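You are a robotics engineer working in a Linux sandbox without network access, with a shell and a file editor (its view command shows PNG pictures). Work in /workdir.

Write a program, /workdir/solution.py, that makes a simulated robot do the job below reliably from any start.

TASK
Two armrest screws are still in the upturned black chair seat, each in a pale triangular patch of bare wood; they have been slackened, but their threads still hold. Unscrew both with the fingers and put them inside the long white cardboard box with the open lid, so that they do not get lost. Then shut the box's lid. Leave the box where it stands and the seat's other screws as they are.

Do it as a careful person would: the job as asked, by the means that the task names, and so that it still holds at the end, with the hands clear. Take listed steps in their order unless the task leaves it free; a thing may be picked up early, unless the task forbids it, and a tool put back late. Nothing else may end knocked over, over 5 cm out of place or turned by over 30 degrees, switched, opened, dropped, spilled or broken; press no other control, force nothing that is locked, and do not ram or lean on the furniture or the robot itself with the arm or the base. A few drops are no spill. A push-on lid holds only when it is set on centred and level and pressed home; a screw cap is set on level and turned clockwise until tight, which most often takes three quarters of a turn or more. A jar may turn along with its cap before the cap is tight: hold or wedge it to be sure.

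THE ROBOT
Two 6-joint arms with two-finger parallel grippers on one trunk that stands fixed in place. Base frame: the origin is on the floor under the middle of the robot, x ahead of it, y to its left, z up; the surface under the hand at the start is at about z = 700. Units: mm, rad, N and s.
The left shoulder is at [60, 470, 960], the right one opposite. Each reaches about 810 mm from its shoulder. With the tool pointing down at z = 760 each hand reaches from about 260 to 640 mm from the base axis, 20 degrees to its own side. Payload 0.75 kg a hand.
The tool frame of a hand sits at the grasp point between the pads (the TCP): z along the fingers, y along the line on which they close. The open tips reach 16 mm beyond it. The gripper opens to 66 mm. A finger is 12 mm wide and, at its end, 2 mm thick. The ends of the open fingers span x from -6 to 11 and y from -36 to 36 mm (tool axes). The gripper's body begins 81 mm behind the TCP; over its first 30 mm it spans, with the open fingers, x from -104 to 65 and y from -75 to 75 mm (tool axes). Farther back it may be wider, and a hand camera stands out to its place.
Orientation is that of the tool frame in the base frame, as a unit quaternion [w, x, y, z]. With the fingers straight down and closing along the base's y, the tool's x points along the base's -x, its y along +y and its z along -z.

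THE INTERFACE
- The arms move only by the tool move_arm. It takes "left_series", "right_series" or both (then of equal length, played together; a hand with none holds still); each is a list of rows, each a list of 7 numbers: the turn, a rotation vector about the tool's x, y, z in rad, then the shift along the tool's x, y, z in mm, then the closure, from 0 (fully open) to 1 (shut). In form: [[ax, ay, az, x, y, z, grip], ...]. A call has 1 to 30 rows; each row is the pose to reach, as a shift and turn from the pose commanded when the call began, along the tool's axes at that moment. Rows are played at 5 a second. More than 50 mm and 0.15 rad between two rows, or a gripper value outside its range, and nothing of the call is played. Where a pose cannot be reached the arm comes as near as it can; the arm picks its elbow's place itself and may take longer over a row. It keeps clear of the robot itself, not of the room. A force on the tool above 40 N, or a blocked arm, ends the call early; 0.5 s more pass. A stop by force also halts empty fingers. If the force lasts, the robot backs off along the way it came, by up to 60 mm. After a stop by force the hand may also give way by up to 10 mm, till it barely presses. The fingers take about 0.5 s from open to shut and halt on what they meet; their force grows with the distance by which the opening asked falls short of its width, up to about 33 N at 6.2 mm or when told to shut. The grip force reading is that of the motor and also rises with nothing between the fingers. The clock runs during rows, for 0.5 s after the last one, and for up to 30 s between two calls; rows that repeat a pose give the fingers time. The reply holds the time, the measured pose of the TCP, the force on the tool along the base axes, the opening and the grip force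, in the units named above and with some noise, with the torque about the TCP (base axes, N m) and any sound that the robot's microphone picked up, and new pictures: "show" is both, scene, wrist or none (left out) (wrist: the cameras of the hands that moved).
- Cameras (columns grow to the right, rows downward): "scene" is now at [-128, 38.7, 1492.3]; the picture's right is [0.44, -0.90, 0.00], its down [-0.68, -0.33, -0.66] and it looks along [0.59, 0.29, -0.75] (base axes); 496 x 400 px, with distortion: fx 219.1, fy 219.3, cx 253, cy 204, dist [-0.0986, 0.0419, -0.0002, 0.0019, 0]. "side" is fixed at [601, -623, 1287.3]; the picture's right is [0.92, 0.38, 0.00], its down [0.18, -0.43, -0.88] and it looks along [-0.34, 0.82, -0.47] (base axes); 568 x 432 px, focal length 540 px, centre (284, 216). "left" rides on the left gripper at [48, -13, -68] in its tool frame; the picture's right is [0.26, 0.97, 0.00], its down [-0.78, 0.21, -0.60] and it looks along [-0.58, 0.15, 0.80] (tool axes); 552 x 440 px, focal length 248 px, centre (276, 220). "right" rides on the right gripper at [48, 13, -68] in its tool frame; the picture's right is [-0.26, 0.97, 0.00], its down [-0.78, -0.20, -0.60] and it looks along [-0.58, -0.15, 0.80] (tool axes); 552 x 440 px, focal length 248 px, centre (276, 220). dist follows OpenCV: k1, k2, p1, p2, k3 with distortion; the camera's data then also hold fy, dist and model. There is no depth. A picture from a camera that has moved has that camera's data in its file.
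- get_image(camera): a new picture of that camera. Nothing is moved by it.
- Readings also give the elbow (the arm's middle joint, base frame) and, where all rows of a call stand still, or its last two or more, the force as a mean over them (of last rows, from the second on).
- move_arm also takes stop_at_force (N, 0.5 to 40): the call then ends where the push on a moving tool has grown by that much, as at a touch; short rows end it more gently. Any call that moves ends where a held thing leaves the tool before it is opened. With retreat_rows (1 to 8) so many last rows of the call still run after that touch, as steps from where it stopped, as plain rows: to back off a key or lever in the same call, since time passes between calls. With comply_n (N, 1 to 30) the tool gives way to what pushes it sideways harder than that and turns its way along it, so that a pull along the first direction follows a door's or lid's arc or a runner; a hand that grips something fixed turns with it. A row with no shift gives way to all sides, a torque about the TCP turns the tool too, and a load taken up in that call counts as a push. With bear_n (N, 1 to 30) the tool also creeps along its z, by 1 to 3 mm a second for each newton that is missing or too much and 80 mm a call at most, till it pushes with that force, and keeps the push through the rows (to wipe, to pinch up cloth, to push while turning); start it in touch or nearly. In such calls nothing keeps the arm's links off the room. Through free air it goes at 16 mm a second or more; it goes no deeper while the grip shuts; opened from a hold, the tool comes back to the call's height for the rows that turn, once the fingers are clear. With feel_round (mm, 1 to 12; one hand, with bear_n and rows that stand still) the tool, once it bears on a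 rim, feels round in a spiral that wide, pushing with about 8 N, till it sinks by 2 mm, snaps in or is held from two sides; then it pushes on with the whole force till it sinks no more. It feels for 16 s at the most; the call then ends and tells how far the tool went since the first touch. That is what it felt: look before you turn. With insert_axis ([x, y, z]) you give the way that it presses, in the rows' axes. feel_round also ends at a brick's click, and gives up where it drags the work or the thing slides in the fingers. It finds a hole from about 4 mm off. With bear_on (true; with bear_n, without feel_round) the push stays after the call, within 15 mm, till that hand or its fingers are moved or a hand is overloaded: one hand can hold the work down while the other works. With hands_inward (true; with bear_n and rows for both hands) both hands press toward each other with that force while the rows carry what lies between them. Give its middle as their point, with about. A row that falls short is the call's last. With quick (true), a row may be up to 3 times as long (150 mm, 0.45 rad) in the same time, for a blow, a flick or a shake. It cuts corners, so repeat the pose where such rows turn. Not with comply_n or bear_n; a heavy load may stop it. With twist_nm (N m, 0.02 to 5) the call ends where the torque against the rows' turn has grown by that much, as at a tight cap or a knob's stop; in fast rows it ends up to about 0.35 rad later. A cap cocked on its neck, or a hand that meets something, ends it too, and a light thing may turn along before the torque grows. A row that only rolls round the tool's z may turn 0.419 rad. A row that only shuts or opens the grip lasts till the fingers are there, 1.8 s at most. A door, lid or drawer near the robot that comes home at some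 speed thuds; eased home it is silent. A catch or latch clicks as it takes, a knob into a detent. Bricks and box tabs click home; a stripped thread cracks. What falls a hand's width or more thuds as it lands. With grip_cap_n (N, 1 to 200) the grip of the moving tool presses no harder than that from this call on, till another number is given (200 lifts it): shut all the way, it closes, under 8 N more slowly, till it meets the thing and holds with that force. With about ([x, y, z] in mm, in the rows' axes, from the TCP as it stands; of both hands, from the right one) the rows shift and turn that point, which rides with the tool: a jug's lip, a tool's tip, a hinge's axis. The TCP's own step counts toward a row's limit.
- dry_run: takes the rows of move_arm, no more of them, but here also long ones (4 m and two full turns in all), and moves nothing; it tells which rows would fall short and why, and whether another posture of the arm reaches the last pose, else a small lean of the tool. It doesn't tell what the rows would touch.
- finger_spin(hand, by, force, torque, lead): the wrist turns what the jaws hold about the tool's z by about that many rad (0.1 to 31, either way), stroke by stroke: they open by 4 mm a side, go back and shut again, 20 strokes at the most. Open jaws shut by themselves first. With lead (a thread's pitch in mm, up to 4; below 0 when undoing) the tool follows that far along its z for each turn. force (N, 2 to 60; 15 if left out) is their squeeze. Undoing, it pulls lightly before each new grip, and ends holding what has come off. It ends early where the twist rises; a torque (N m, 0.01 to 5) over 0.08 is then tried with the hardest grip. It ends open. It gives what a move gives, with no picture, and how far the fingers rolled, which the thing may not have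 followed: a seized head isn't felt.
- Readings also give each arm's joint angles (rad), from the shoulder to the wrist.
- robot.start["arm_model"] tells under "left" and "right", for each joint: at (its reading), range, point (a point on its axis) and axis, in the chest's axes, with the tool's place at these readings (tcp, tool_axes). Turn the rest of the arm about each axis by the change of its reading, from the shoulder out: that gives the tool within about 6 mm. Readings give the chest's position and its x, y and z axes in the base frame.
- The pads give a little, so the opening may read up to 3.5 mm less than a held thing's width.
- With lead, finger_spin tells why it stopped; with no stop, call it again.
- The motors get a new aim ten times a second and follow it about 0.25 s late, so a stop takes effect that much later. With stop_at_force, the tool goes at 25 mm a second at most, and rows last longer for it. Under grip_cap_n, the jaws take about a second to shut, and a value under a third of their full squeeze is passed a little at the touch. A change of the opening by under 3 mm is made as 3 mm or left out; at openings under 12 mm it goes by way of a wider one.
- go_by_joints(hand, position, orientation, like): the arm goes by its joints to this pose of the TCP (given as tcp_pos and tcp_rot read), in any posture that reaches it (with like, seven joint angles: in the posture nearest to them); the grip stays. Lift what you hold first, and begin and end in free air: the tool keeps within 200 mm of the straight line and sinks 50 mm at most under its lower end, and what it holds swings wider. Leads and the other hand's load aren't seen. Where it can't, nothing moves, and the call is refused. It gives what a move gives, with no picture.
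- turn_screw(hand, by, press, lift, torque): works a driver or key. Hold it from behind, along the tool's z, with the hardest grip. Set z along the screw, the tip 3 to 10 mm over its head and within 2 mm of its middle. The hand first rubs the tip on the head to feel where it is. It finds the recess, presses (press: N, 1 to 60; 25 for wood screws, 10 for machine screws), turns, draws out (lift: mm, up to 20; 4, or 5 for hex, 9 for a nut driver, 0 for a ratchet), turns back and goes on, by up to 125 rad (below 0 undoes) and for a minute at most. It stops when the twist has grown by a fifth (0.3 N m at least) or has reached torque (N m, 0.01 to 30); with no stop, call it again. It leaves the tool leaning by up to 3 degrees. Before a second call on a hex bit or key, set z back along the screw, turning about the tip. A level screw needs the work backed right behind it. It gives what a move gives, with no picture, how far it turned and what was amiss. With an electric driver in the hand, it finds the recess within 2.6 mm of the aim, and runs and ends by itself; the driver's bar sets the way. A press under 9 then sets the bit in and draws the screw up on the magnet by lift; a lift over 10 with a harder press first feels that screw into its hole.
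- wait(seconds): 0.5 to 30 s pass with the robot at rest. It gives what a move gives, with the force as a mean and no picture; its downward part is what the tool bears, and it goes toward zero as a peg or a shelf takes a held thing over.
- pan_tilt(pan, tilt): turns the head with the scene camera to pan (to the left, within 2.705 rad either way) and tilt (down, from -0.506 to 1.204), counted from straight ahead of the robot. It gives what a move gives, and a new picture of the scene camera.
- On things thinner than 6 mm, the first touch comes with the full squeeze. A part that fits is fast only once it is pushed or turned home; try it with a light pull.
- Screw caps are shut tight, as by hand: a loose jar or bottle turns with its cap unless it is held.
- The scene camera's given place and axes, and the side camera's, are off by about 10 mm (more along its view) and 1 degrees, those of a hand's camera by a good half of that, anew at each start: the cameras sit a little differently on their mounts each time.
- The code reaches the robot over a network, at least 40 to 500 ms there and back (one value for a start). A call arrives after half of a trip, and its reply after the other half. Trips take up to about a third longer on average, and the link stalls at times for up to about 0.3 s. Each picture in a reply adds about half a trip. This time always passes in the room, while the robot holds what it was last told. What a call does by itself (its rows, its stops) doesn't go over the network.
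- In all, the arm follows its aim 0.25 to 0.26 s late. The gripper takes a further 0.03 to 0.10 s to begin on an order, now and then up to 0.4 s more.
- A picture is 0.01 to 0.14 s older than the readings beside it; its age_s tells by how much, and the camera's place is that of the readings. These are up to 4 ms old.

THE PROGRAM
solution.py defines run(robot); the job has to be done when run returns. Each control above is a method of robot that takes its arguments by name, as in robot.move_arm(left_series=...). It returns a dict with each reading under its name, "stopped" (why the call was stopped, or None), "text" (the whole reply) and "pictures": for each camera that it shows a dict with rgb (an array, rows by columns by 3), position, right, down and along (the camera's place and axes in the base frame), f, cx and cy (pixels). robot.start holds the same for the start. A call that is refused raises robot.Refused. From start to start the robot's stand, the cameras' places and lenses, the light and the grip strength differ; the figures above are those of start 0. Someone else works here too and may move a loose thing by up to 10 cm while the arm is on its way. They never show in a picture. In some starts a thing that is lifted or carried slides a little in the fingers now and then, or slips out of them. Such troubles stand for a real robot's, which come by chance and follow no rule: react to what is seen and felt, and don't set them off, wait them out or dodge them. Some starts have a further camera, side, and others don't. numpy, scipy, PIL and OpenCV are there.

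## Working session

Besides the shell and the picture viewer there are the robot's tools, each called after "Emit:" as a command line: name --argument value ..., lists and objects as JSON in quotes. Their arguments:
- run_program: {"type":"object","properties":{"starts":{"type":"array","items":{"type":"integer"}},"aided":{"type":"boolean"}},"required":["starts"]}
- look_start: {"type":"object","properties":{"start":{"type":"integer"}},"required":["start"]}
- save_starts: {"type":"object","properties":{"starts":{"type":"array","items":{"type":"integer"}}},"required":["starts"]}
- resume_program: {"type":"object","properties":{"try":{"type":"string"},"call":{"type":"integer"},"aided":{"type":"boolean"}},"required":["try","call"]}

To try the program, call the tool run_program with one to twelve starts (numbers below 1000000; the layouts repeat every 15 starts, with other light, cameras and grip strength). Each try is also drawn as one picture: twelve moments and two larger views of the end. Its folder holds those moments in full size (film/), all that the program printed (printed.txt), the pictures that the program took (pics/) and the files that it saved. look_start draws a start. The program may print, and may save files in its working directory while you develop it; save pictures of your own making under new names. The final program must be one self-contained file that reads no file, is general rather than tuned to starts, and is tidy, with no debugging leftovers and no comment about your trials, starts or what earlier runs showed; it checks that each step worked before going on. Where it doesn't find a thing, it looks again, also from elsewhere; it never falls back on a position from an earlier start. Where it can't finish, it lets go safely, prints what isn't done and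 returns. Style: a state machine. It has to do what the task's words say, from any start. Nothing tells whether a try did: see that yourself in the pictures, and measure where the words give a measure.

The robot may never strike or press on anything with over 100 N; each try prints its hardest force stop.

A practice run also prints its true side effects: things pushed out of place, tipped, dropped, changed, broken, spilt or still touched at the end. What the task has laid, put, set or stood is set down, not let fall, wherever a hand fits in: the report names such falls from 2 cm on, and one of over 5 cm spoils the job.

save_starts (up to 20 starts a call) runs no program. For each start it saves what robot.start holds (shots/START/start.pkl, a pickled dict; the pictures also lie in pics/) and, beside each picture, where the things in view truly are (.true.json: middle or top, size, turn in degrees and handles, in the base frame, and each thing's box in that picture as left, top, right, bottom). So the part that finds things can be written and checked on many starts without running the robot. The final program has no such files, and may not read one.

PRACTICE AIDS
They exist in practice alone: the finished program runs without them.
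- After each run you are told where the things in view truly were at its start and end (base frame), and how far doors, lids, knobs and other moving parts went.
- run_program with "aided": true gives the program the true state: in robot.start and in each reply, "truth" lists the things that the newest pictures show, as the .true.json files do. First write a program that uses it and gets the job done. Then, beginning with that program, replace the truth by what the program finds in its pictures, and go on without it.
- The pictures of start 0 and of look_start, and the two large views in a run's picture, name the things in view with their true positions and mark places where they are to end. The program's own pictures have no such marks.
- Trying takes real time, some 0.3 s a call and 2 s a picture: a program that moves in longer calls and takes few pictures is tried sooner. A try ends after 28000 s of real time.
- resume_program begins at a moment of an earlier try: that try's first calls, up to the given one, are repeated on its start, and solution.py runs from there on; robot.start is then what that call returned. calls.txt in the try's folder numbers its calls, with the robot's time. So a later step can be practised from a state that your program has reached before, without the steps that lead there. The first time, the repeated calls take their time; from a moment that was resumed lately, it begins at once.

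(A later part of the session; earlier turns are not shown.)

```bash
cd /workdir && cat src/20_fingers.py src/30_cross.py src/35_patch.py src/70_room.py && cat dev/spy.py dev/e11.py
```

```text
# ---------------------------------------------------------------- the hand camera's mount

# Outline of a fingertip as the hand camera sees it (tool x, distance from the pad's face, tool z).
FINGER_OUTLINES = {-1: [[13.9, 14.8, -14], [7.9, 1.8, TIP], [7.9, 0, TIP], [-2.1, 0, TIP], [-13.1, 3.0, -14]],
                   1: [[14.0, 14.1, -14], [7.8, 1.4, TIP], [7.8, 0, TIP], [-2.0, 0, TIP], [-13.3, 3.2, -14]]}


def finger_outline(width):
    """Points on both fingers' outlines in the tool frame, the way each runs there, and its side."""
    points, ways, sides = [], [], []
    for side, outline in FINGER_OUTLINES.items():
        corners = np.array(outline)
        corners[:, 1] = side * (corners[:, 1] + width / 2)
        for k, count, first, last in ((0, 14, 0.0, 0.94), (2, 5, 0.2, 0.8), (3, 14, 0.06, 1.0)):
            way = corners[k + 1] - corners[k]
            points += [corners[k] + t * way for t in np.linspace(first, last, count)]
            ways += [unit(way)] * count
            sides += [side] * count
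    return np.array(points), np.array(ways), np.array(sides)


def clear_of_fingers(camera, width):
    """Mask of what the fingers and a screw between them leave free, for a camera placed in the tool frame."""
    mask = np.ones(camera.rgb.shape[:2], np.uint8)
    for side, outline in FINGER_OUTLINES.items():
        corners = np.array(outline)
        corners[:, 1] = side * (corners[:, 1] + width / 2)
        pixels = camera.project(corners)
        pixels[0], pixels[4] = pixels[1] + 9 * (pixels[0] - pixels[1]), pixels[3] + 9 * (pixels[4] - pixels[3])
        cv2.fillPoly(mask, [pixels.round().astype(np.int32)], 0)
    if width < 16:
        for z, radius in ((7, 26), (16, 20), (26, 16)):
            cv2.circle(mask, camera.project(np.array([0.0, 0.0, z])).astype(int), radius, 0, -1)
    return cv2.erode(mask, np.ones((9, 9), np.uint8))


def edge_normals(camera, points, ways):
    """Pixels of points on straight edges, and the edges' normals in the picture."""
    pixels = camera.project(points)
    along = unit(camera.project(points + 0.5 * ways) - pixels)
    return pixels, np.stack([along[..., 1], -along[..., 0]], -1)


def snap_to_edge(grey, pixels, normals, reach, signed=True):
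    """The strongest step (to brighter, if signed) along each normal, and its strength."""
    steps = np.arange(-reach - 2, reach + 2.01, 0.25)
    values = sample(grey, pixels[:, None] + steps[None, :, None] * normals[:, None])
    rise = values[:, 8:] - values[:, :-8]
    rise = rise if signed else abs(rise)
    best = rise[:, 4:-4].argmax(1) + 4
    near = np.take_along_axis(rise, best[:, None] + np.arange(-4, 5), 1)
    weight = np.clip(near - 0.4 * near[:, 4:5], 0, None) + 1e-6
    offset = steps[4:-4][best] + (weight * np.arange(-4, 5) * 0.25).sum(1) / weight.sum(1)
    return pixels + offset[:, None] * normals, near[:, 4]


def fit_mount(shots, position, axes):
    """The camera's true place and axes in the tool frame, from (picture, opening) pairs that
    show the dark fingers before something bright. None if the fingers aren't made out."""
    shifts = np.stack(np.meshgrid(*[np.arange(-27, 27.1, 1.5)] * 3), -1).reshape(-1, 3)
    score, data = 0, []
    for picture, width in shots:
        camera = Camera(picture, position, axes)
        grey = camera.grey()
        points, ways, sides = finger_outline(width)
        near = points[:, 2] > 4
        outward = (edge_normals(camera, points, ways)[1] * -sides[:, None])[near]
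        pixels = camera.project(points[near][None] - shifts[:, None])
        score = score + (sample(grey, pixels + 4 * outward) - sample(grey, pixels - 4 * outward)).sum(1)
        data.append((picture, grey, points, ways, sides))

    def placed(picture, x):
        return Camera(picture, position + x[:3], turn(x[3:]) @ axes)

    x = np.r_[shifts[score.argmax()], 0, 0, 0]
    for reach in (9, 5, 3, 2):
        seen = []
        for picture, grey, points, ways, sides in data:
            pixels, normals = edge_normals(placed(picture, x), points, ways)
            edges, strength = snap_to_edge(grey, pixels, normals * -sides[:, None], reach)
            good = strength > 20
            seen.append((picture, points[good], ways[good], edges[good]))

        def misfit(x):
            parts = []
            for picture, points, ways, edges in seen:
                pixels, normals = edge_normals(placed(picture, x), points, ways)
                parts.append(((edges - pixels) * normals).sum(1) / 0.3)
            return np.concatenate(parts + [x[:3] / 20, x[3:] / 0.008])

        fit = least_squares(misfit, x, loss="soft_l1", x_scale=[1, 1, 1, 0.01, 0.01, 0.01])
        x = fit.x
    agreeing = (abs(fit.fun[:-6]) < 2).sum() / sum(len(d[2]) for d in data)
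    return (position + x[:3], turn(x[3:]) @ axes) if agreeing > 0.55 else None


def find_cross(camera, near, reach):
    """The dark cross of a screw head within reach of a point, looked for on that point's level.
    Returns its pixel, its angle (of period 90 degrees) and its contrast."""
    plan = Plan(near, reach + 5, 0.25)
    image = np.log(plan.lay(camera, camera.grey(0.3)) + 12)
    image = cv2.GaussianBlur(image, (0, 0), 1.0)
    rim = int(5 / plan.step)
    size = image.shape[0] - 2 * rim

    def shifted(radius, angle):
        x, y = rim + np.array([np.cos(angle), np.sin(angle)]) * radius / plan.step
        return cv2.warpAffine(image, np.array([[1, 0, x], [0, 1, y]]), (size, size),
                              flags=cv2.INTER_LINEAR | cv2.WARP_INVERSE_MAP)

    angles = np.arange(12) * np.pi / 24
    strict, smooth = [], []
    for angle in angles:
        quarters = angle + np.arange(4) * np.pi / 2
        arms = np.array([(shifted(1.0, a) + shifted(1.9, a)) / 2 for a in quarters])
        gaps = np.array([(shifted(2.4, a + np.pi / 4) + shifted(3.3, a + np.pi / 4)) / 2 for a in quarters])
        beside = np.minimum(gaps, np.roll(gaps, 1, 0))
        strict.append(np.minimum((beside - arms).min(0), gaps.min(0) - shifted(0, 0)))
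        smooth.append(gaps.mean(0) - arms.mean(0))
    score = np.array(strict) + 0.3 * np.minimum(smooth, 2 * np.array(strict))
    k, row, col = np.unravel_index(score.argmax(), score.shape)
    rows, cols = slice(max(row - 3, 0), row + 4), slice(max(col - 3, 0), col + 4)
    local = np.array(smooth)[:, rows, cols]
    weight = np.clip(local - 0.85 * local.max(), 0, None) + 1e-9
    index = np.mgrid[rows.start:rows.start + local.shape[1], cols.start:cols.start + local.shape[2]]
    row_col = (index * weight.sum(0)).sum((1, 2)) / weight.sum()
    angle = np.angle((weight.sum((1, 2)) * np.exp(4j * angles)).sum()) / 4
    return camera.project(plan.point(row_col[::-1] + rim)), angle, float(strict[k][row, col])




def locate(sightings, guess):
    """The point that (camera, pixel) sightings meet in, and the lean that the cameras have in common."""
    def misfit(x):
        errors = [camera.leaned([x[3], x[4], 0]).project(x[:3]) - pixel for camera, pixel in sightings]
        return np.r_[np.ravel(errors), x[3:] / 0.03]

    fit = least_squares(misfit, np.r_[guess, 0, 0], loss="soft_l1", f_scale=2, x_scale=[1, 1, 1, 0.01, 0.01])
    return fit.x[:3], np.r_[fit.x[3:], 0], abs(fit.fun[:-2]).max()


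# ---------------------------------------------------------------- seeing the seat's bare patches

Patch = namedtuple("Patch", "place area strength")


def tan_map(camera, plan):
    """How much small spots on the plan stand out as bare wood from a dark ground."""
    colours = plan.lay(camera, camera.rgb.astype(np.float32))
    size = int(48 / plan.step) | 1
    disc = cv2.getStructuringElement(cv2.MORPH_ELLIPSE, (size, size))
    smooth = cv2.GaussianBlur(colours, (0, 0), 3 / plan.step)
    ground = cv2.blur(cv2.morphologyEx(smooth, cv2.MORPH_OPEN, disc), (size // 4 | 1,) * 2) + 8
    relative = (colours + 8) / ground
    return np.clip(relative[..., 0] - relative[..., 2], 0, None) * (plan.lay(camera, camera.clear) > 0)


def find_patches(camera, plan):
    """The islands of bare wood in the dark cloth."""
    tan = tan_map(camera, plan)
    smooth = cv2.GaussianBlur(tan, (0, 0), 7 / plan.step)
    grey = cv2.GaussianBlur(plan.lay(camera, camera.grey()), (0, 0), 3 / plan.step)
    peaks = (smooth >= cv2.dilate(smooth, np.ones((int(30 / plan.step) | 1,) * 2))) & (smooth > 0.1)
    angles = np.arange(24) * np.pi / 12
    ring = np.stack([np.cos(angles), np.sin(angles)], -1) * 29 / plan.step
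    patches = []
    for row, col in np.argwhere(peaks):
        cell = np.array([col, row], float)
        around = sample(grey, cell + 0.5 + ring)
        if np.sort(sample(smooth, cell + 0.5 + ring))[-2] > 0.4 * smooth[row, col] \
                or np.sort(around)[-4] > 1.5 * np.median(around) + 8 or not camera.sees(camera.project(plan.point(cell))):
            continue
        near = np.linalg.norm(plan.grid - plan.point(cell), axis=-1) < 21
        weight = np.clip(tan[near] / np.quantile(tan[near], 0.98), 0, 1)
        weight[weight < 0.3] = 0
        patches.append(Patch(weight @ plan.grid[near] / weight.sum(), weight.sum() * plan.step ** 2, smooth[row, col]))
    return patches


def patch_level(cameras, head):
    """The height at which the pictures agree on the outline of the patch round a screw."""
    warmth = [(camera.rgb[..., 0].astype(np.float32) - camera.rgb[..., 2]) for camera in cameras]
    levels, misfits = head[2] - np.arange(0, 32, 0.5), []
    for level in levels:
        plan = Plan(np.r_[head[:2], level], 20, 0.8)
        laid = np.array([plan.lay(camera, image) for camera, image in zip(cameras, warmth)])
        laid = (laid - laid.mean((1, 2), keepdims=True)) / (laid.std((1, 2), keepdims=True) + 1e-3)
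        misfits.append(laid.std(0).mean())
    return levels[np.argmin(misfits)]


# ---------------------------------------------------------------- room for the hand in the box

def hand_outline(width):
    """Points on the outside of the fingers, the camera and the gripper's body, in the tool frame."""
    fingers = [[x * reach, side * (width / 2 + thickness), z]
               for z, reach, thickness in ((TIP, 8, 2), (-14, 14, 15), (-35, 18, 21), (-55, 22, 26), (-75, 25, 31))
               for x in (-1, 1) for side in (-1, 1)]
    rail = [[x, y, -81] for x in (-40, 40) for y in (-75, 75)]
    ends = [[x, y, -81] for x in (-104, 65) for y in (-30, 30)]
    return np.array(fingers + rail + ends + [[58, -13, -56]], float)


def clearance(box, position, axes, width):
    """How far the hand stays from the box's walls, its rim and its open lid."""
    x, y, z = box.local(position + hand_outline(width) @ axes.T).T
    from_walls = np.minimum(Box.LENGTH / 2 - abs(x), Box.WIDTH / 2 - abs(y))
    from_lid = (Box.WIDTH / 2 - y) * np.sin(box.angle) - z * np.cos(box.angle)
    return np.maximum(from_walls, np.minimum(z, from_lid)).min()
import pickle as _pk, sys as _sys, traceback as _tb
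np.set_printoptions(precision=1,suppress=True,linewidth=200)
_OUT=open('out.txt','w'); _LOG=[]; _KEEP=[]
def say(*a): print(*a,file=_OUT,flush=True)
def keep(tag,*a): _KEEP.append((tag,len(_LOG))+tuple(dict(picture=x.picture,position=x.position,axes=x.axes) if hasattr(x,'picture') else x for x in a))
_LAST={}
def _tr(r):
    out=[]
    T=r.get('truth') or []
    for name in ('armrest screw','long white box','long white box lid','chair seat'):
        v=[(*[int(c) for c in t['centre']],t.get('tilt',t.get('now'))) for t in T if t['name']==name]
        if v and v!=_LAST.get(name): out.append(f"{name.split()[-1]}{v}"); _LAST[name]=v
    return ' '.join(out)
class Spy:
    def __init__(s,robot): s._r=robot; s.start=robot.start; s.Refused=robot.Refused; _LOG.append(('start',{},robot.start))
    def __getattr__(s,n):
        f=getattr(s._r,n)
        def g(**kw):
            r=f(**kw); _LOG.append((n,kw,r))
            fr=_sys._getframe(1); names=[]
            while fr and len(names)<6:
                if fr.f_code.co_name not in('send','play','run','_run','<module>','_run_code','_run_module_as_main'): names.append(fr.f_code.co_name)
                if fr.f_code.co_name=='_run': break
                fr=fr.f_back
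            h='right' if 'right_series' in kw else 'left'
            extra=[l for l in r['text'].split('\n') if not l.startswith(('left','right','chest','head','time_s'))] if isinstance(r,dict) else r
            if isinstance(r,dict) and h+'_tcp_pos' in r:
                say(f"  #{len(_LOG)-1} {r['time_s']:.0f}s {'<'.join(names[:3])} {h[0]} {r[h+'_tcp_pos']} F{np.round(r[h+'_force']).astype(int)} w{r[h+'_grip_width']} f{r[h+'_finger_force']:.0f} q{r[h+'_joint angles'][-1]:.2f}",extra or '',_tr(r))
            else: say(f"  #{len(_LOG)-1} {n}",str(extra)[:300])
            return r
        return g
_run=run
def run(robot):
    for side in ('left','right'):
        if side not in robot.start['pictures']: robot.start['pictures'].update(robot.get_image(camera=side)['pictures'])
    try: _run(Spy(robot))
    except Exception:
        say(_tb.format_exc()); raise
    finally:
        _pk.dump(_LOG,open('log.pkl','wb')); _pk.dump(_KEEP,open('keep.pkl','wb'))
def scr(L):
    return [(t['centre'],t['yaw'],t['tilt']) for t in L.reply['truth'] if t['name'] in('armrest screw',) and np.hypot(*(np.array(t['centre'])-L.position)[:2])<30]
def rep(L,tag): say(tag,round(L.wrist,2),L.position,L.width,L.reading('finger_force'),L.reading('force'),L.reading('ft_torque'),scr(L))
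def spin(L,rate,n,rise=0):
    L.send([(np.array([0,0,rate*k]),np.array([0,0,-rise*k/n])) for k in list(range(1,n+1))+[n]]); rep(L,f'{rate}x{n}')
def run(robot):
    L=Hand(robot,'left'); L.closure=1
    try:
        L.look(); rep(L,'look')
        spin(L,-.3,2); spin(L,-.3,1); spin(L,-.1,6); spin(L,-.2,4); spin(L,-.3,4);  spin(L,-.3,7)
    except Trouble as t: say(t); rep(L,'lost')
```

```bash
cd /workdir && cat src/40_box.py && cat dev/common.py dev/lm.py
```

```text
# ---------------------------------------------------------------- seeing the box

class Box:
    """The box by the middle of its rim, its heading and its lid's angle.
    In its own axes x runs along it and y toward the hinge."""
    LENGTH, WIDTH, HEIGHT, LID, FLOOR = 250.0, 115.0, 84.0, 118.0, 4.0

    def __init__(self, values):
        self.values = np.array(values, float)
        self.middle, self.heading, self.angle = self.values[:3], self.values[3], self.values[4]
        self.axes = turn(UP * self.heading)
        self.floor = self.middle[2] - self.HEIGHT + self.FLOOR

    def place(self, local):
        return self.middle + np.asarray(local, float) @ self.axes.T

    def local(self, points):
        return (points - self.middle) @ self.axes

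    def on_lid(self, along, radius, angle):
        return self.place([along, self.WIDTH / 2 - radius * np.cos(angle), radius * np.sin(angle)])

    def faces(self):
        """Corners of the rim, the foot and the lid."""
        rim = self.place(np.array([[1, 1, 0], [1, -1, 0], [-1, -1, 0], [-1, 1, 0]]) * [self.LENGTH, self.WIDTH, 0] / 2)
        lid = [self.on_lid(end * self.LENGTH / 2, radius, self.angle)
               for end, radius in ((1, 0), (1, self.LID), (-1, self.LID), (-1, 0))]
        return rim, rim - UP * self.HEIGHT, np.array(lid)

    def top(self):
        return self.faces()[2][:, 2].max()

    def holds(self, points, margin=0.0):
        return np.all(abs(self.local(points)[..., :2]) < np.array([self.LENGTH, self.WIDTH]) / 2 - margin, axis=-1)


def box_mask(camera, box, shrink=1):
    """The box as the camera would see it: 2 on its opening and its lid, 1 on its outer walls."""
    rim, foot, lid = (np.clip(camera.project(face) / shrink - 0.5, -3000, 3000) for face in box.faces())
    mask = np.zeros(camera.clear[::shrink, ::shrink].shape, np.uint8)
    for corners, value in ((np.vstack([rim, foot]), 1), (rim, 2), (lid, 2)):
        cv2.fillConvexPoly(mask, cv2.convexHull((corners * 8).astype(np.int32)), value, shift=3)
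    return mask


def whiteness(camera, region):
    """From 0 (wood and darker things) to 1 (the white of the card), within a region of the picture."""
    blue = gaussian_filter(camera.rgb[..., 2].astype(np.float32), 0.8)
    white = np.sort(blue[region])[-min(300, region.sum())]
    return np.clip((blue / max(white, 60) - 0.45) / 0.15, 0, 1) * region


def match_box(camera, near, reach, headings, angles):
    """The box whose outline best covers a white thing within reach of a point, and how well (0 to 1)."""
    shrink = 2
    rows, cols = np.indices(camera.clear.shape) + 0.5
    level = camera.on_level(np.stack([cols, rows], -1), near[2])
    region = (np.linalg.norm(level - near, axis=-1) < reach) & (camera.clear > 0)
    if not region.any():
        return None, 0.0
    white, seen, level = (a[::shrink, ::shrink] for a in (whiteness(camera, region), camera.clear > 0, level))
    count, labels, stats, _ = cv2.connectedComponentsWithStats((white > 0.5).astype(np.uint8))
    best = (0.0, None)
    for label in 1 + np.argsort(-stats[1:, cv2.CC_STAT_AREA])[:3]:
        if stats[label, cv2.CC_STAT_AREA] < 150:
            continue
        middle = np.median(level[labels == label], axis=0)
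        mine = white * (np.linalg.norm(level - middle, axis=-1) < 1.1 * Box.LENGTH)

        def overlap(values):
            mask = box_mask(camera, Box(values), shrink)
            face = (mask == 2) & seen
            return mine[face].sum() / (face.sum() + mine[mask == 0].sum() + 1)

        for heading in headings:
            for angle in angles:
                best = max(best, climb(overlap, np.r_[middle, heading, angle], np.array([32, 32, 0, 0.2, 0.15])),
                           key=lambda result: result[0])
    return (Box(best[1]), best[0]) if best[0] > 0 else (None, 0.0)


def climb(score, values, steps):
    """Pattern search for the highest score."""
    best = score(values)
    for share in (1, 1 / 2, 1 / 4, 1 / 8, 1 / 16):
        moves = [sign * share * move for move in np.diag(steps)[steps > 0] for sign in (1, -1)]
        for _ in range(8):
            value, move = max(((score(values + move), move) for move in moves), key=lambda trial: trial[0])
            if value <= best:
                break
            best, values = value, values + move
    return best, values


def box_edges(box):
    """Points along all of the box's edges, and the way each edge runs."""
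    rim, foot, lid = box.faces()
    ends = [(face[k], face[(k + 1) % 4]) for face in (rim, foot, lid) for k in range(4)] + list(zip(rim, foot))
    shares = np.linspace(0.04, 0.96, 20)[:, None]
    return (np.concatenate([a + shares * (b - a) for a, b in ends]),
            np.concatenate([np.tile(unit(b - a), (len(shares), 1)) for a, b in ends]))


def fit_box(camera, box):
    """Fits the box's outline to the picture's edges. Since the box stands level, this also tells how
    the camera leans. Returns the share of the outline that agrees, the box and that lean, or None."""
    blue = gaussian_filter(camera.rgb[..., 2].astype(np.float32), 0.6)
    x = np.r_[box.values, 0, 0]
    expected = np.r_[x[:2], TABLE + Box.HEIGHT, x[3:]]
    spread = np.array([80, 80, 4, 0.2, 0.3, 0.04, 0.04])
    for reach in (18, 9, 4, 2.5):
        view = camera.leaned([x[5], x[6], 0])
        pixels, normals = edge_normals(view, *box_edges(Box(x[:5])))
        shape = (box_mask(view, Box(x[:5])) > 0).astype(np.float32)
        inward = sample(shape, pixels + 2.5 * normals) - sample(shape, pixels - 2.5 * normals)
        outline = np.flatnonzero((abs(inward) > 0.7) & view.sees(pixels, 5))
        if len(outline) < 20:
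            return None
        edges, strength = snap_to_edge(blue, pixels[outline], (normals * np.sign(inward)[:, None])[outline], reach)
        good = (strength > 12) & view.sees(edges)
        used, edges = outline[good], edges[good]

        def misfit(x):
            points, ways = box_edges(Box(x[:5]))
            pixels, normals = edge_normals(camera.leaned([x[5], x[6], 0]), points[used], ways[used])
            return np.r_[((edges - pixels) * normals).sum(1) / 1.5, (x - expected) / spread]

        fit = least_squares(misfit, x, loss="soft_l1", x_scale=spread / 10)
        x = fit.x
    agreeing = abs(fit.fun[:-7]) < 1.2
    slopes = fit.jac[np.r_[agreeing, [True] * 7]]
    doubt = np.sqrt(np.diag(np.linalg.inv(slopes.T @ slopes)))
    share = agreeing.sum() / len(outline)
    return (share, Box(x[:5]), np.array([x[5], x[6], 0])) if share > 0.7 and doubt[:2].max() < 6 else None


def see_box(camera, known, angles):
    """The box in a hand camera's picture, near where it was last seen, and the camera's lean."""
    guesses = [Box(np.r_[known.values[:4], angle]) for angle in angles]
    guesses.append(match_box(camera, known.middle, 400, [known.heading], angles)[0])
    fits = [fit for fit in (fit_box(camera, guess) for guess in guesses if guess) if fit]
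    fits = [fit for fit in fits if box_overlap(camera.leaned(fit[2]), fit[1]) > 0.8]
    return max(fits, key=lambda fit: fit[0])[1:] if fits else None


def box_overlap(camera, box):
    """How well the box covers the white in its neighbourhood, from 0 to 1."""
    mask = box_mask(camera, box)
    region = (cv2.dilate(mask, np.ones((61, 61), np.uint8)) > 0) & (camera.clear > 0)
    white, face = whiteness(camera, region), (mask == 2) & region
    return white[face].sum() / (face.sum() + white[mask == 0].sum() + 1)


def spots_in_box(camera, box):
    """Places of the small dark things on the box's floor."""
    plan = Plan(np.r_[box.middle[:2], box.floor + 8], Box.LENGTH / 2 + 15, 0.8)
    grey = plan.lay(camera, camera.grey(0.5)) + 10
    darker = 1 - grey / cv2.medianBlur(np.minimum(grey, 255).astype(np.uint8), 37)
    through_rim = camera.on_level(camera.project(plan.grid), box.middle[2])
    visible = box.holds(plan.grid, -3) & box.holds(through_rim, 1) & (plan.lay(camera, camera.clear) > 0)
    strength = cv2.GaussianBlur(np.clip(darker - 0.15, 0, None) * visible, (0, 0), 3.5 / plan.step)
    peaks = (strength >= cv2.dilate(strength, np.ones((23, 23)))) & (strength > 0.01)
    return [(plan.point(cell[::-1]), strength[tuple(cell)]) for cell in np.argwhere(peaks)]
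import glob,pickle,sys
src=''.join(open(f).read() for f in sorted(glob.glob('/workdir/src/*.py')))
exec(compile(src,'src','exec'))
np.set_printoptions(precision=2,suppress=True,linewidth=200)
def rot(q): return Rotation.from_quat([*q[1:],q[0]]).as_matrix()
def nominal(r):
    c=Camera(r['pictures']['left']); R=rot(r['left_tcp_rot']); return R.T@(c.position-r['left_tcp_pos']),R.T@c.axes
SHIFT=lambda L:np.array([t['centre'] for t in L[0][1]['truth'] if t['name']=='long white box'][0])-[350,-80,742]
def load(run): return [e[-1] for e in pickle.load(open(f'/workdir/runs/{run}/log.pkl','rb'))]
def handcam(r,mount):
    p=r['pictures']['left']; R=rot(r['left_tcp_rot']); t=np.array(r['left_tcp_pos'])
    c=Camera(p,t+R@mount[0],R@mount[1]); c.pivot=t; c.clear=clear_of_fingers(Camera(p,*mount),r['left_grip_width']); return c
def truth(r,name): return [t for t in r['truth'] if t['name']==name]
# lm.py run cols scale idx...  -> /tmp/m.png montage of pictures of log entries
import sys,pickle,numpy as np
from PIL import Image, ImageDraw
run,cols,scale=sys.argv[1],int(sys.argv[2]),float(sys.argv[3])
L=pickle.load(open(f'/workdir/runs/{run}/log.pkl','rb'))
ims=[]
for a in sys.argv[4:]:
    P=L[int(a)][-1]['pictures']; p=P.get('left') if a!='0' and 'left' in P else P.get('scene') or list(P.values())[0]
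    m=Image.fromarray(np.asarray(p['rgb'])); m=m.resize((int(m.size[0]*scale),int(m.size[1]*scale)),Image.LANCZOS)
    ImageDraw.Draw(m).text((3,3),a,fill=(255,255,0)); ims.append(m)
w=max(i.size[0] for i in ims);h=max(i.size[1] for i in ims)
M=Image.new('RGB',(w*cols,h*((len(ims)+cols-1)//cols)))
for i,m in enumerate(ims): M.paste(m,((i%cols)*w,(i//cols)*h))
M.save('/tmp/m.png')
```

```bash
cd /workdir && for r in 012 013 014 015; do echo == $r; grep -v '^  #' runs/${r}_*/out.txt | cut -c1-220; done; sed -n 1,200p runs/011_start9/out.txt | cut -c1-200 | sed -n 40,75p
```

```text
== 012
Traceback (most recent call last):
  File "solution.py", line 659, in run
    try: _run(Spy(robot))
         ~~~~^^^^^^^^^^^^
  File "solution.py", line 620, in run
    L=Hand(robot,'left'); L.closure=1
  File "solution.py", line 488, in __init__
    camera = Camera(robot.start["pictures"][side])
                    ~~~~~~~~~~~~~~~~~~~~~~~^^^^^^
KeyError: 'left'

== 013
start [([337.0, 295.0, 762.0], -90.0, 0), ([337.0, 410.0, 762.0], -90.0, 0)]
ccw 0.2 [336.6 294.2 778. ] 10.9 24.0 [-3.0, 0.9, -0.3] [0.03, -0.12, -0.06] [([336.0, 295.0, 762.0], -81.0, 0), ([337.0, 410.0, 762.0], -90.0, 0)]
ccw 0.4 [336.7 294.3 778.2] 10.9 23.4 [-2.7, 0.0, 0.1] [0.05, -0.06, -0.09] [([336.0, 295.0, 762.0], -69.0, 0), ([337.0, 410.0, 762.0], -90.0, 0)]
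ccw 0.6 [337.2 294.4 778.3] 10.9 24.3 [-2.0, 1.4, 1.6] [0.09, 0.11, -0.05] [([337.0, 295.0, 763.0], -57.0, 0), ([337.0, 410.0, 762.0], -90.0, 0)]
ccw 0.8 [337.2 294.4 778.2] 10.9 24.0 [0.2, -0.1, -0.2] [0.0, -0.03, -0.03] [([337.0, 295.0, 763.0], -46.0, 0), ([337.0, 410.0, 762.0], -90.0, 0)]
ccw 1.0 [337.1 294.5 778.2] 10.9 24.1 [-6.5, 4.2, 2.5] [-0.08, -0.19, -0.05] [([337.0, 295.0, 763.0], -34.0, 0), ([337.0, 410.0, 762.0], -90.0, 0)]
ccw 1.2 [337.1 294.7 778.1] 10.9 23.6 [-0.4, 0.7, 1.3] [0.16, 0.16, -0.03] [([337.0, 295.0, 762.0], -23.0, 0), ([337.0, 410.0, 762.0], -90.0, 0)]
ccw 1.4 [336.9 294.8 778. ] 10.9 24.0 [-0.3, -0.1, -0.9] [0.08, 0.0, -0.13] [([337.0, 295.0, 762.0], -11.0, 1), ([337.0, 410.0, 762.0], -90.0, 0)]
ccw 1.6 [336.9 294.9 777.9] 11.1 24.2 [-0.3, -0.2, -0.6] [0.04, -0.04, -0.09] [([337.0, 295.0, 762.0], 0.0, 1), ([337.0, 410.0, 762.0], -90.0, 0)]
ccw 1.8 [336.8 295.  777.9] 11.1 24.4 [0.3, 0.1, -0.2] [0.05, -0.03, -0.08] [([337.0, 295.0, 762.0], 12.0, 0), ([337.0, 410.0, 762.0], -90.0, 0)]
ccw 2.0 [336.6 295.  777.8] 11.1 24.2 [-2.7, 2.8, 0.4] [-0.07, -0.23, -0.12] [([337.0, 295.0, 762.0], 23.0, 0), ([337.0, 410.0, 762.0], -90.0, 0)]
ccw 2.2 [336.5 295.  777.8] 11.1 23.8 [-3.5, 1.3, 0.4] [-0.09, -0.2, -0.12] [([337.0, 295.0, 762.0], 34.0, 0), ([337.0, 410.0, 762.0], -90.0, 0)]
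ccw 2.4 [336.4 295.  777.7] 11.1 23.8 [-0.4, 0.3, 1.6] [0.18, 0.35, 0.03] [([337.0, 295.0, 762.0], 46.0, 0), ([337.0, 410.0, 762.0], -90.0, 0)]
ccw 2.6 [336.1 294.8 777.9] 11.1 24.4 [-5.6, 3.5, -0.5] [-0.13, -0.29, -0.15] [([337.0, 295.0, 762.0], 58.0, 0), ([337.0, 410.0, 762.0], -90.0, 0)]
ccw 2.8 [336.  294.8 777.9] 11.1 24.3 [-0.2, 0.3, 1.3] [0.15, 0.32, 0.04] [([337.0, 295.0, 762.0], 70.0, 0), ([337.0, 410.0, 762.0], -90.0, 0)]
== 014
look -2.88 [336.1 294.3 777.8] 10.9 24.5 [0.9, 0.0, 2.5] [0.24, 0.35, 0.0] [([337.0, 295.0, 762.0], -90.0, 0)]
stopped in row 6 (left hand): the held thing left the tool; the commanded pose is now the measured one
lost -1.31 [342.3 301.  778.9] 0.0 15.8 [-3.5, 3.2, -1.6] [-0.23, -0.3, 0.08] [([336.0, 294.0, 762.0], -87.0, 0)]
== 015
look -2.88 [336.1 294.3 777.8] 10.9 24.5 [0.9, 0.0, 2.5] [0.24, 0.35, 0.0] [([337.0, 295.0, 762.0], -90.0, 0)]
-0.3x2 -2.3 [339.4 295.1 778.4] 11.5 24.3 [-1.6, 5.3, -0.3] [-0.13, -0.45, -0.09] [([336.0, 295.0, 762.0], -82.0, 1)]
-0.3x1 -1.98 [343.1 298.1 779.2] 5.5 22.5 [3.9, 6.5, 2.2] [-0.2, -0.29, 0.0] [([336.0, 295.0, 762.0], -74.0, 1)]
-0.1x6 -1.39 [340.4 301.1 779.1] 5.5 21.6 [3.6, 8.1, 9.3] [-0.11, -0.23, -0.14] [([337.0, 295.0, 762.0], -41.0, 2)]
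-0.2x4 -0.59 [334.7 302.  778.8] 5.5 21.6 [-8.0, 12.1, 16.9] [-0.06, -0.28, -0.26] [([337.0, 295.0, 762.0], 2.0, 2)]
-0.3x4 0.61 [328.7 295.1 778.7] 5.5 21.6 [-10.9, 0.4, 17.2] [0.4, 0.56, -0.12] [([337.0, 295.0, 762.0], 70.0, 2)]
stopped in row 8 (left hand): the held thing left the tool; the commanded pose is now the measured one
lost 2.71 [340.6 288.3 781. ] 0.0 0.7 [-4.1, 2.4, -1.5] [-0.22, -0.28, 0.0] [([337.0, 297.0, 762.0], 136.0, 0)]
  #25 49s move<measure_screw l [333.9, 296.9, 802.7] F[  0  -1 -11] w25.9 f0 q-2.87  
free pull 10.6
STATE grip_screw
  #26 51s move<go<grip_screw l [340.8, 292.4, 800.5] F[ 1 -2  7] w25.9 f0 q-2.88  
  #27 53s settle<grip_screw l [336.4, 295.7, 794.5] F[ 0  0 -2] w25.9 f0 q-2.89  
  #28 54s move<look<sight_cross l [336.7, 296.0, 794.6] F[ 1 -1 -2] w25.9 f0 q-2.89  
cross [336.4 294.3 772.5] 0.9873137474060059
  #29 56s move<go<grip_screw l [339.8, 294.0, 783.0] F[0 1 6] w25.9 f0 q-2.89  
  #30 58s settle<grip_screw l [337.5, 294.4, 778.4] F[ 4 -4 -4] w25.9 f0 q-2.89  
  #31 60s settle<grip_screw l [336.1, 296.4, 777.6] F[-2  1 -3] w25.9 f0 q-2.89  
  #32 61s settle<grip_screw l [336.5, 294.8, 777.7] F[-3  4  0] w25.9 f0 q-2.88  
  #33 62s move<look<sight_cross l [336.6, 294.7, 777.8] F[-3  3  1] w25.9 f0 q-2.88  
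cross [336.2 294.  772.5] 1.1315464973449707
  #34 65s move<open_to<grip_screw l [336.3, 294.4, 777.8] F[ 1 -1  3] w11.1 f24 q-2.88  
gripped 11.1 0.8224693572761522
STATE turn_screw
  #35 67s roll<turn_screw l [341.9, 300.9, 779.0] F[-3  3 -2] w0.0 f8 q-1.33 ['stopped in row 6 (left hand): the held thing left the tool; the commanded pose is now the measured one'] screw[(336, 294,
TROUBLE stopped in row 6 (left hand): the held thing left the tool; the commanded pose is now the measured one
STATE recover
  #36 69s move<recover l [342.0, 301.1, 779.2] F[-4  2  0] w0.0 f6 q-1.33  
  #37 71s move<open_to<recover l [341.7, 301.3, 779.3] F[-4  2 -2] w25.9 f0 q-1.33  
  #38 73s move<go<back_off l [336.3, 303.4, 820.3] F[  1   0 -11] w25.9 f0 q-1.33  
STATE find_patch
  #39 74s move<open_to<find_patch l [337.0, 302.7, 821.8] F[  1   1 -10] w40.0 f0 q-1.33  
  #40 79s move<go<travel l [332.2, 299.6, 897.9] F[  2   0 -10] w40.0 f0 q0.56  
  #41 80s move<look<find_patch l [332.4, 299.4, 898.2] F[  2   0 -10] w40.0 f0 q0.56  
patches [array([332.6, 299.2, 757. ]), array([335.8, 409.6, 757. ])]
STATE measure_screw
  #42 82s move<open_to<measure_screw l [333.1, 298.9, 899.7] F[ 8 -3 -5] w34.0 f0 q0.56  
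  #43 84s move<go<measure_screw l [335.7, 297.5, 838.7] F[1 0 7] w34.0 f0 q0.56  
  #44 86s settle<measure_screw l [330.9, 299.5, 832.3] F[-4  2 -2] w34.0 f0 q0.55  
  #45 87s move<look<sight_cross l [331.1, 299.4, 832.4] F[-4  1 -2] w34.0 f0 q0.55  
cross [335.9 293.6 773. ] 0.7029738426208496
  #46 90s roll<measure_screw l [331.2, 300.1, 832.6] F[-2  2  0] w34.0 f0 q-1.15  
  #47 91s move<look<sight_cross l [331.3, 300.0, 832.6] F[-3  2  1] w34.0 f0 q-1.15  
cross [335.7 293.9 773. ] 0.5946450233459473
```

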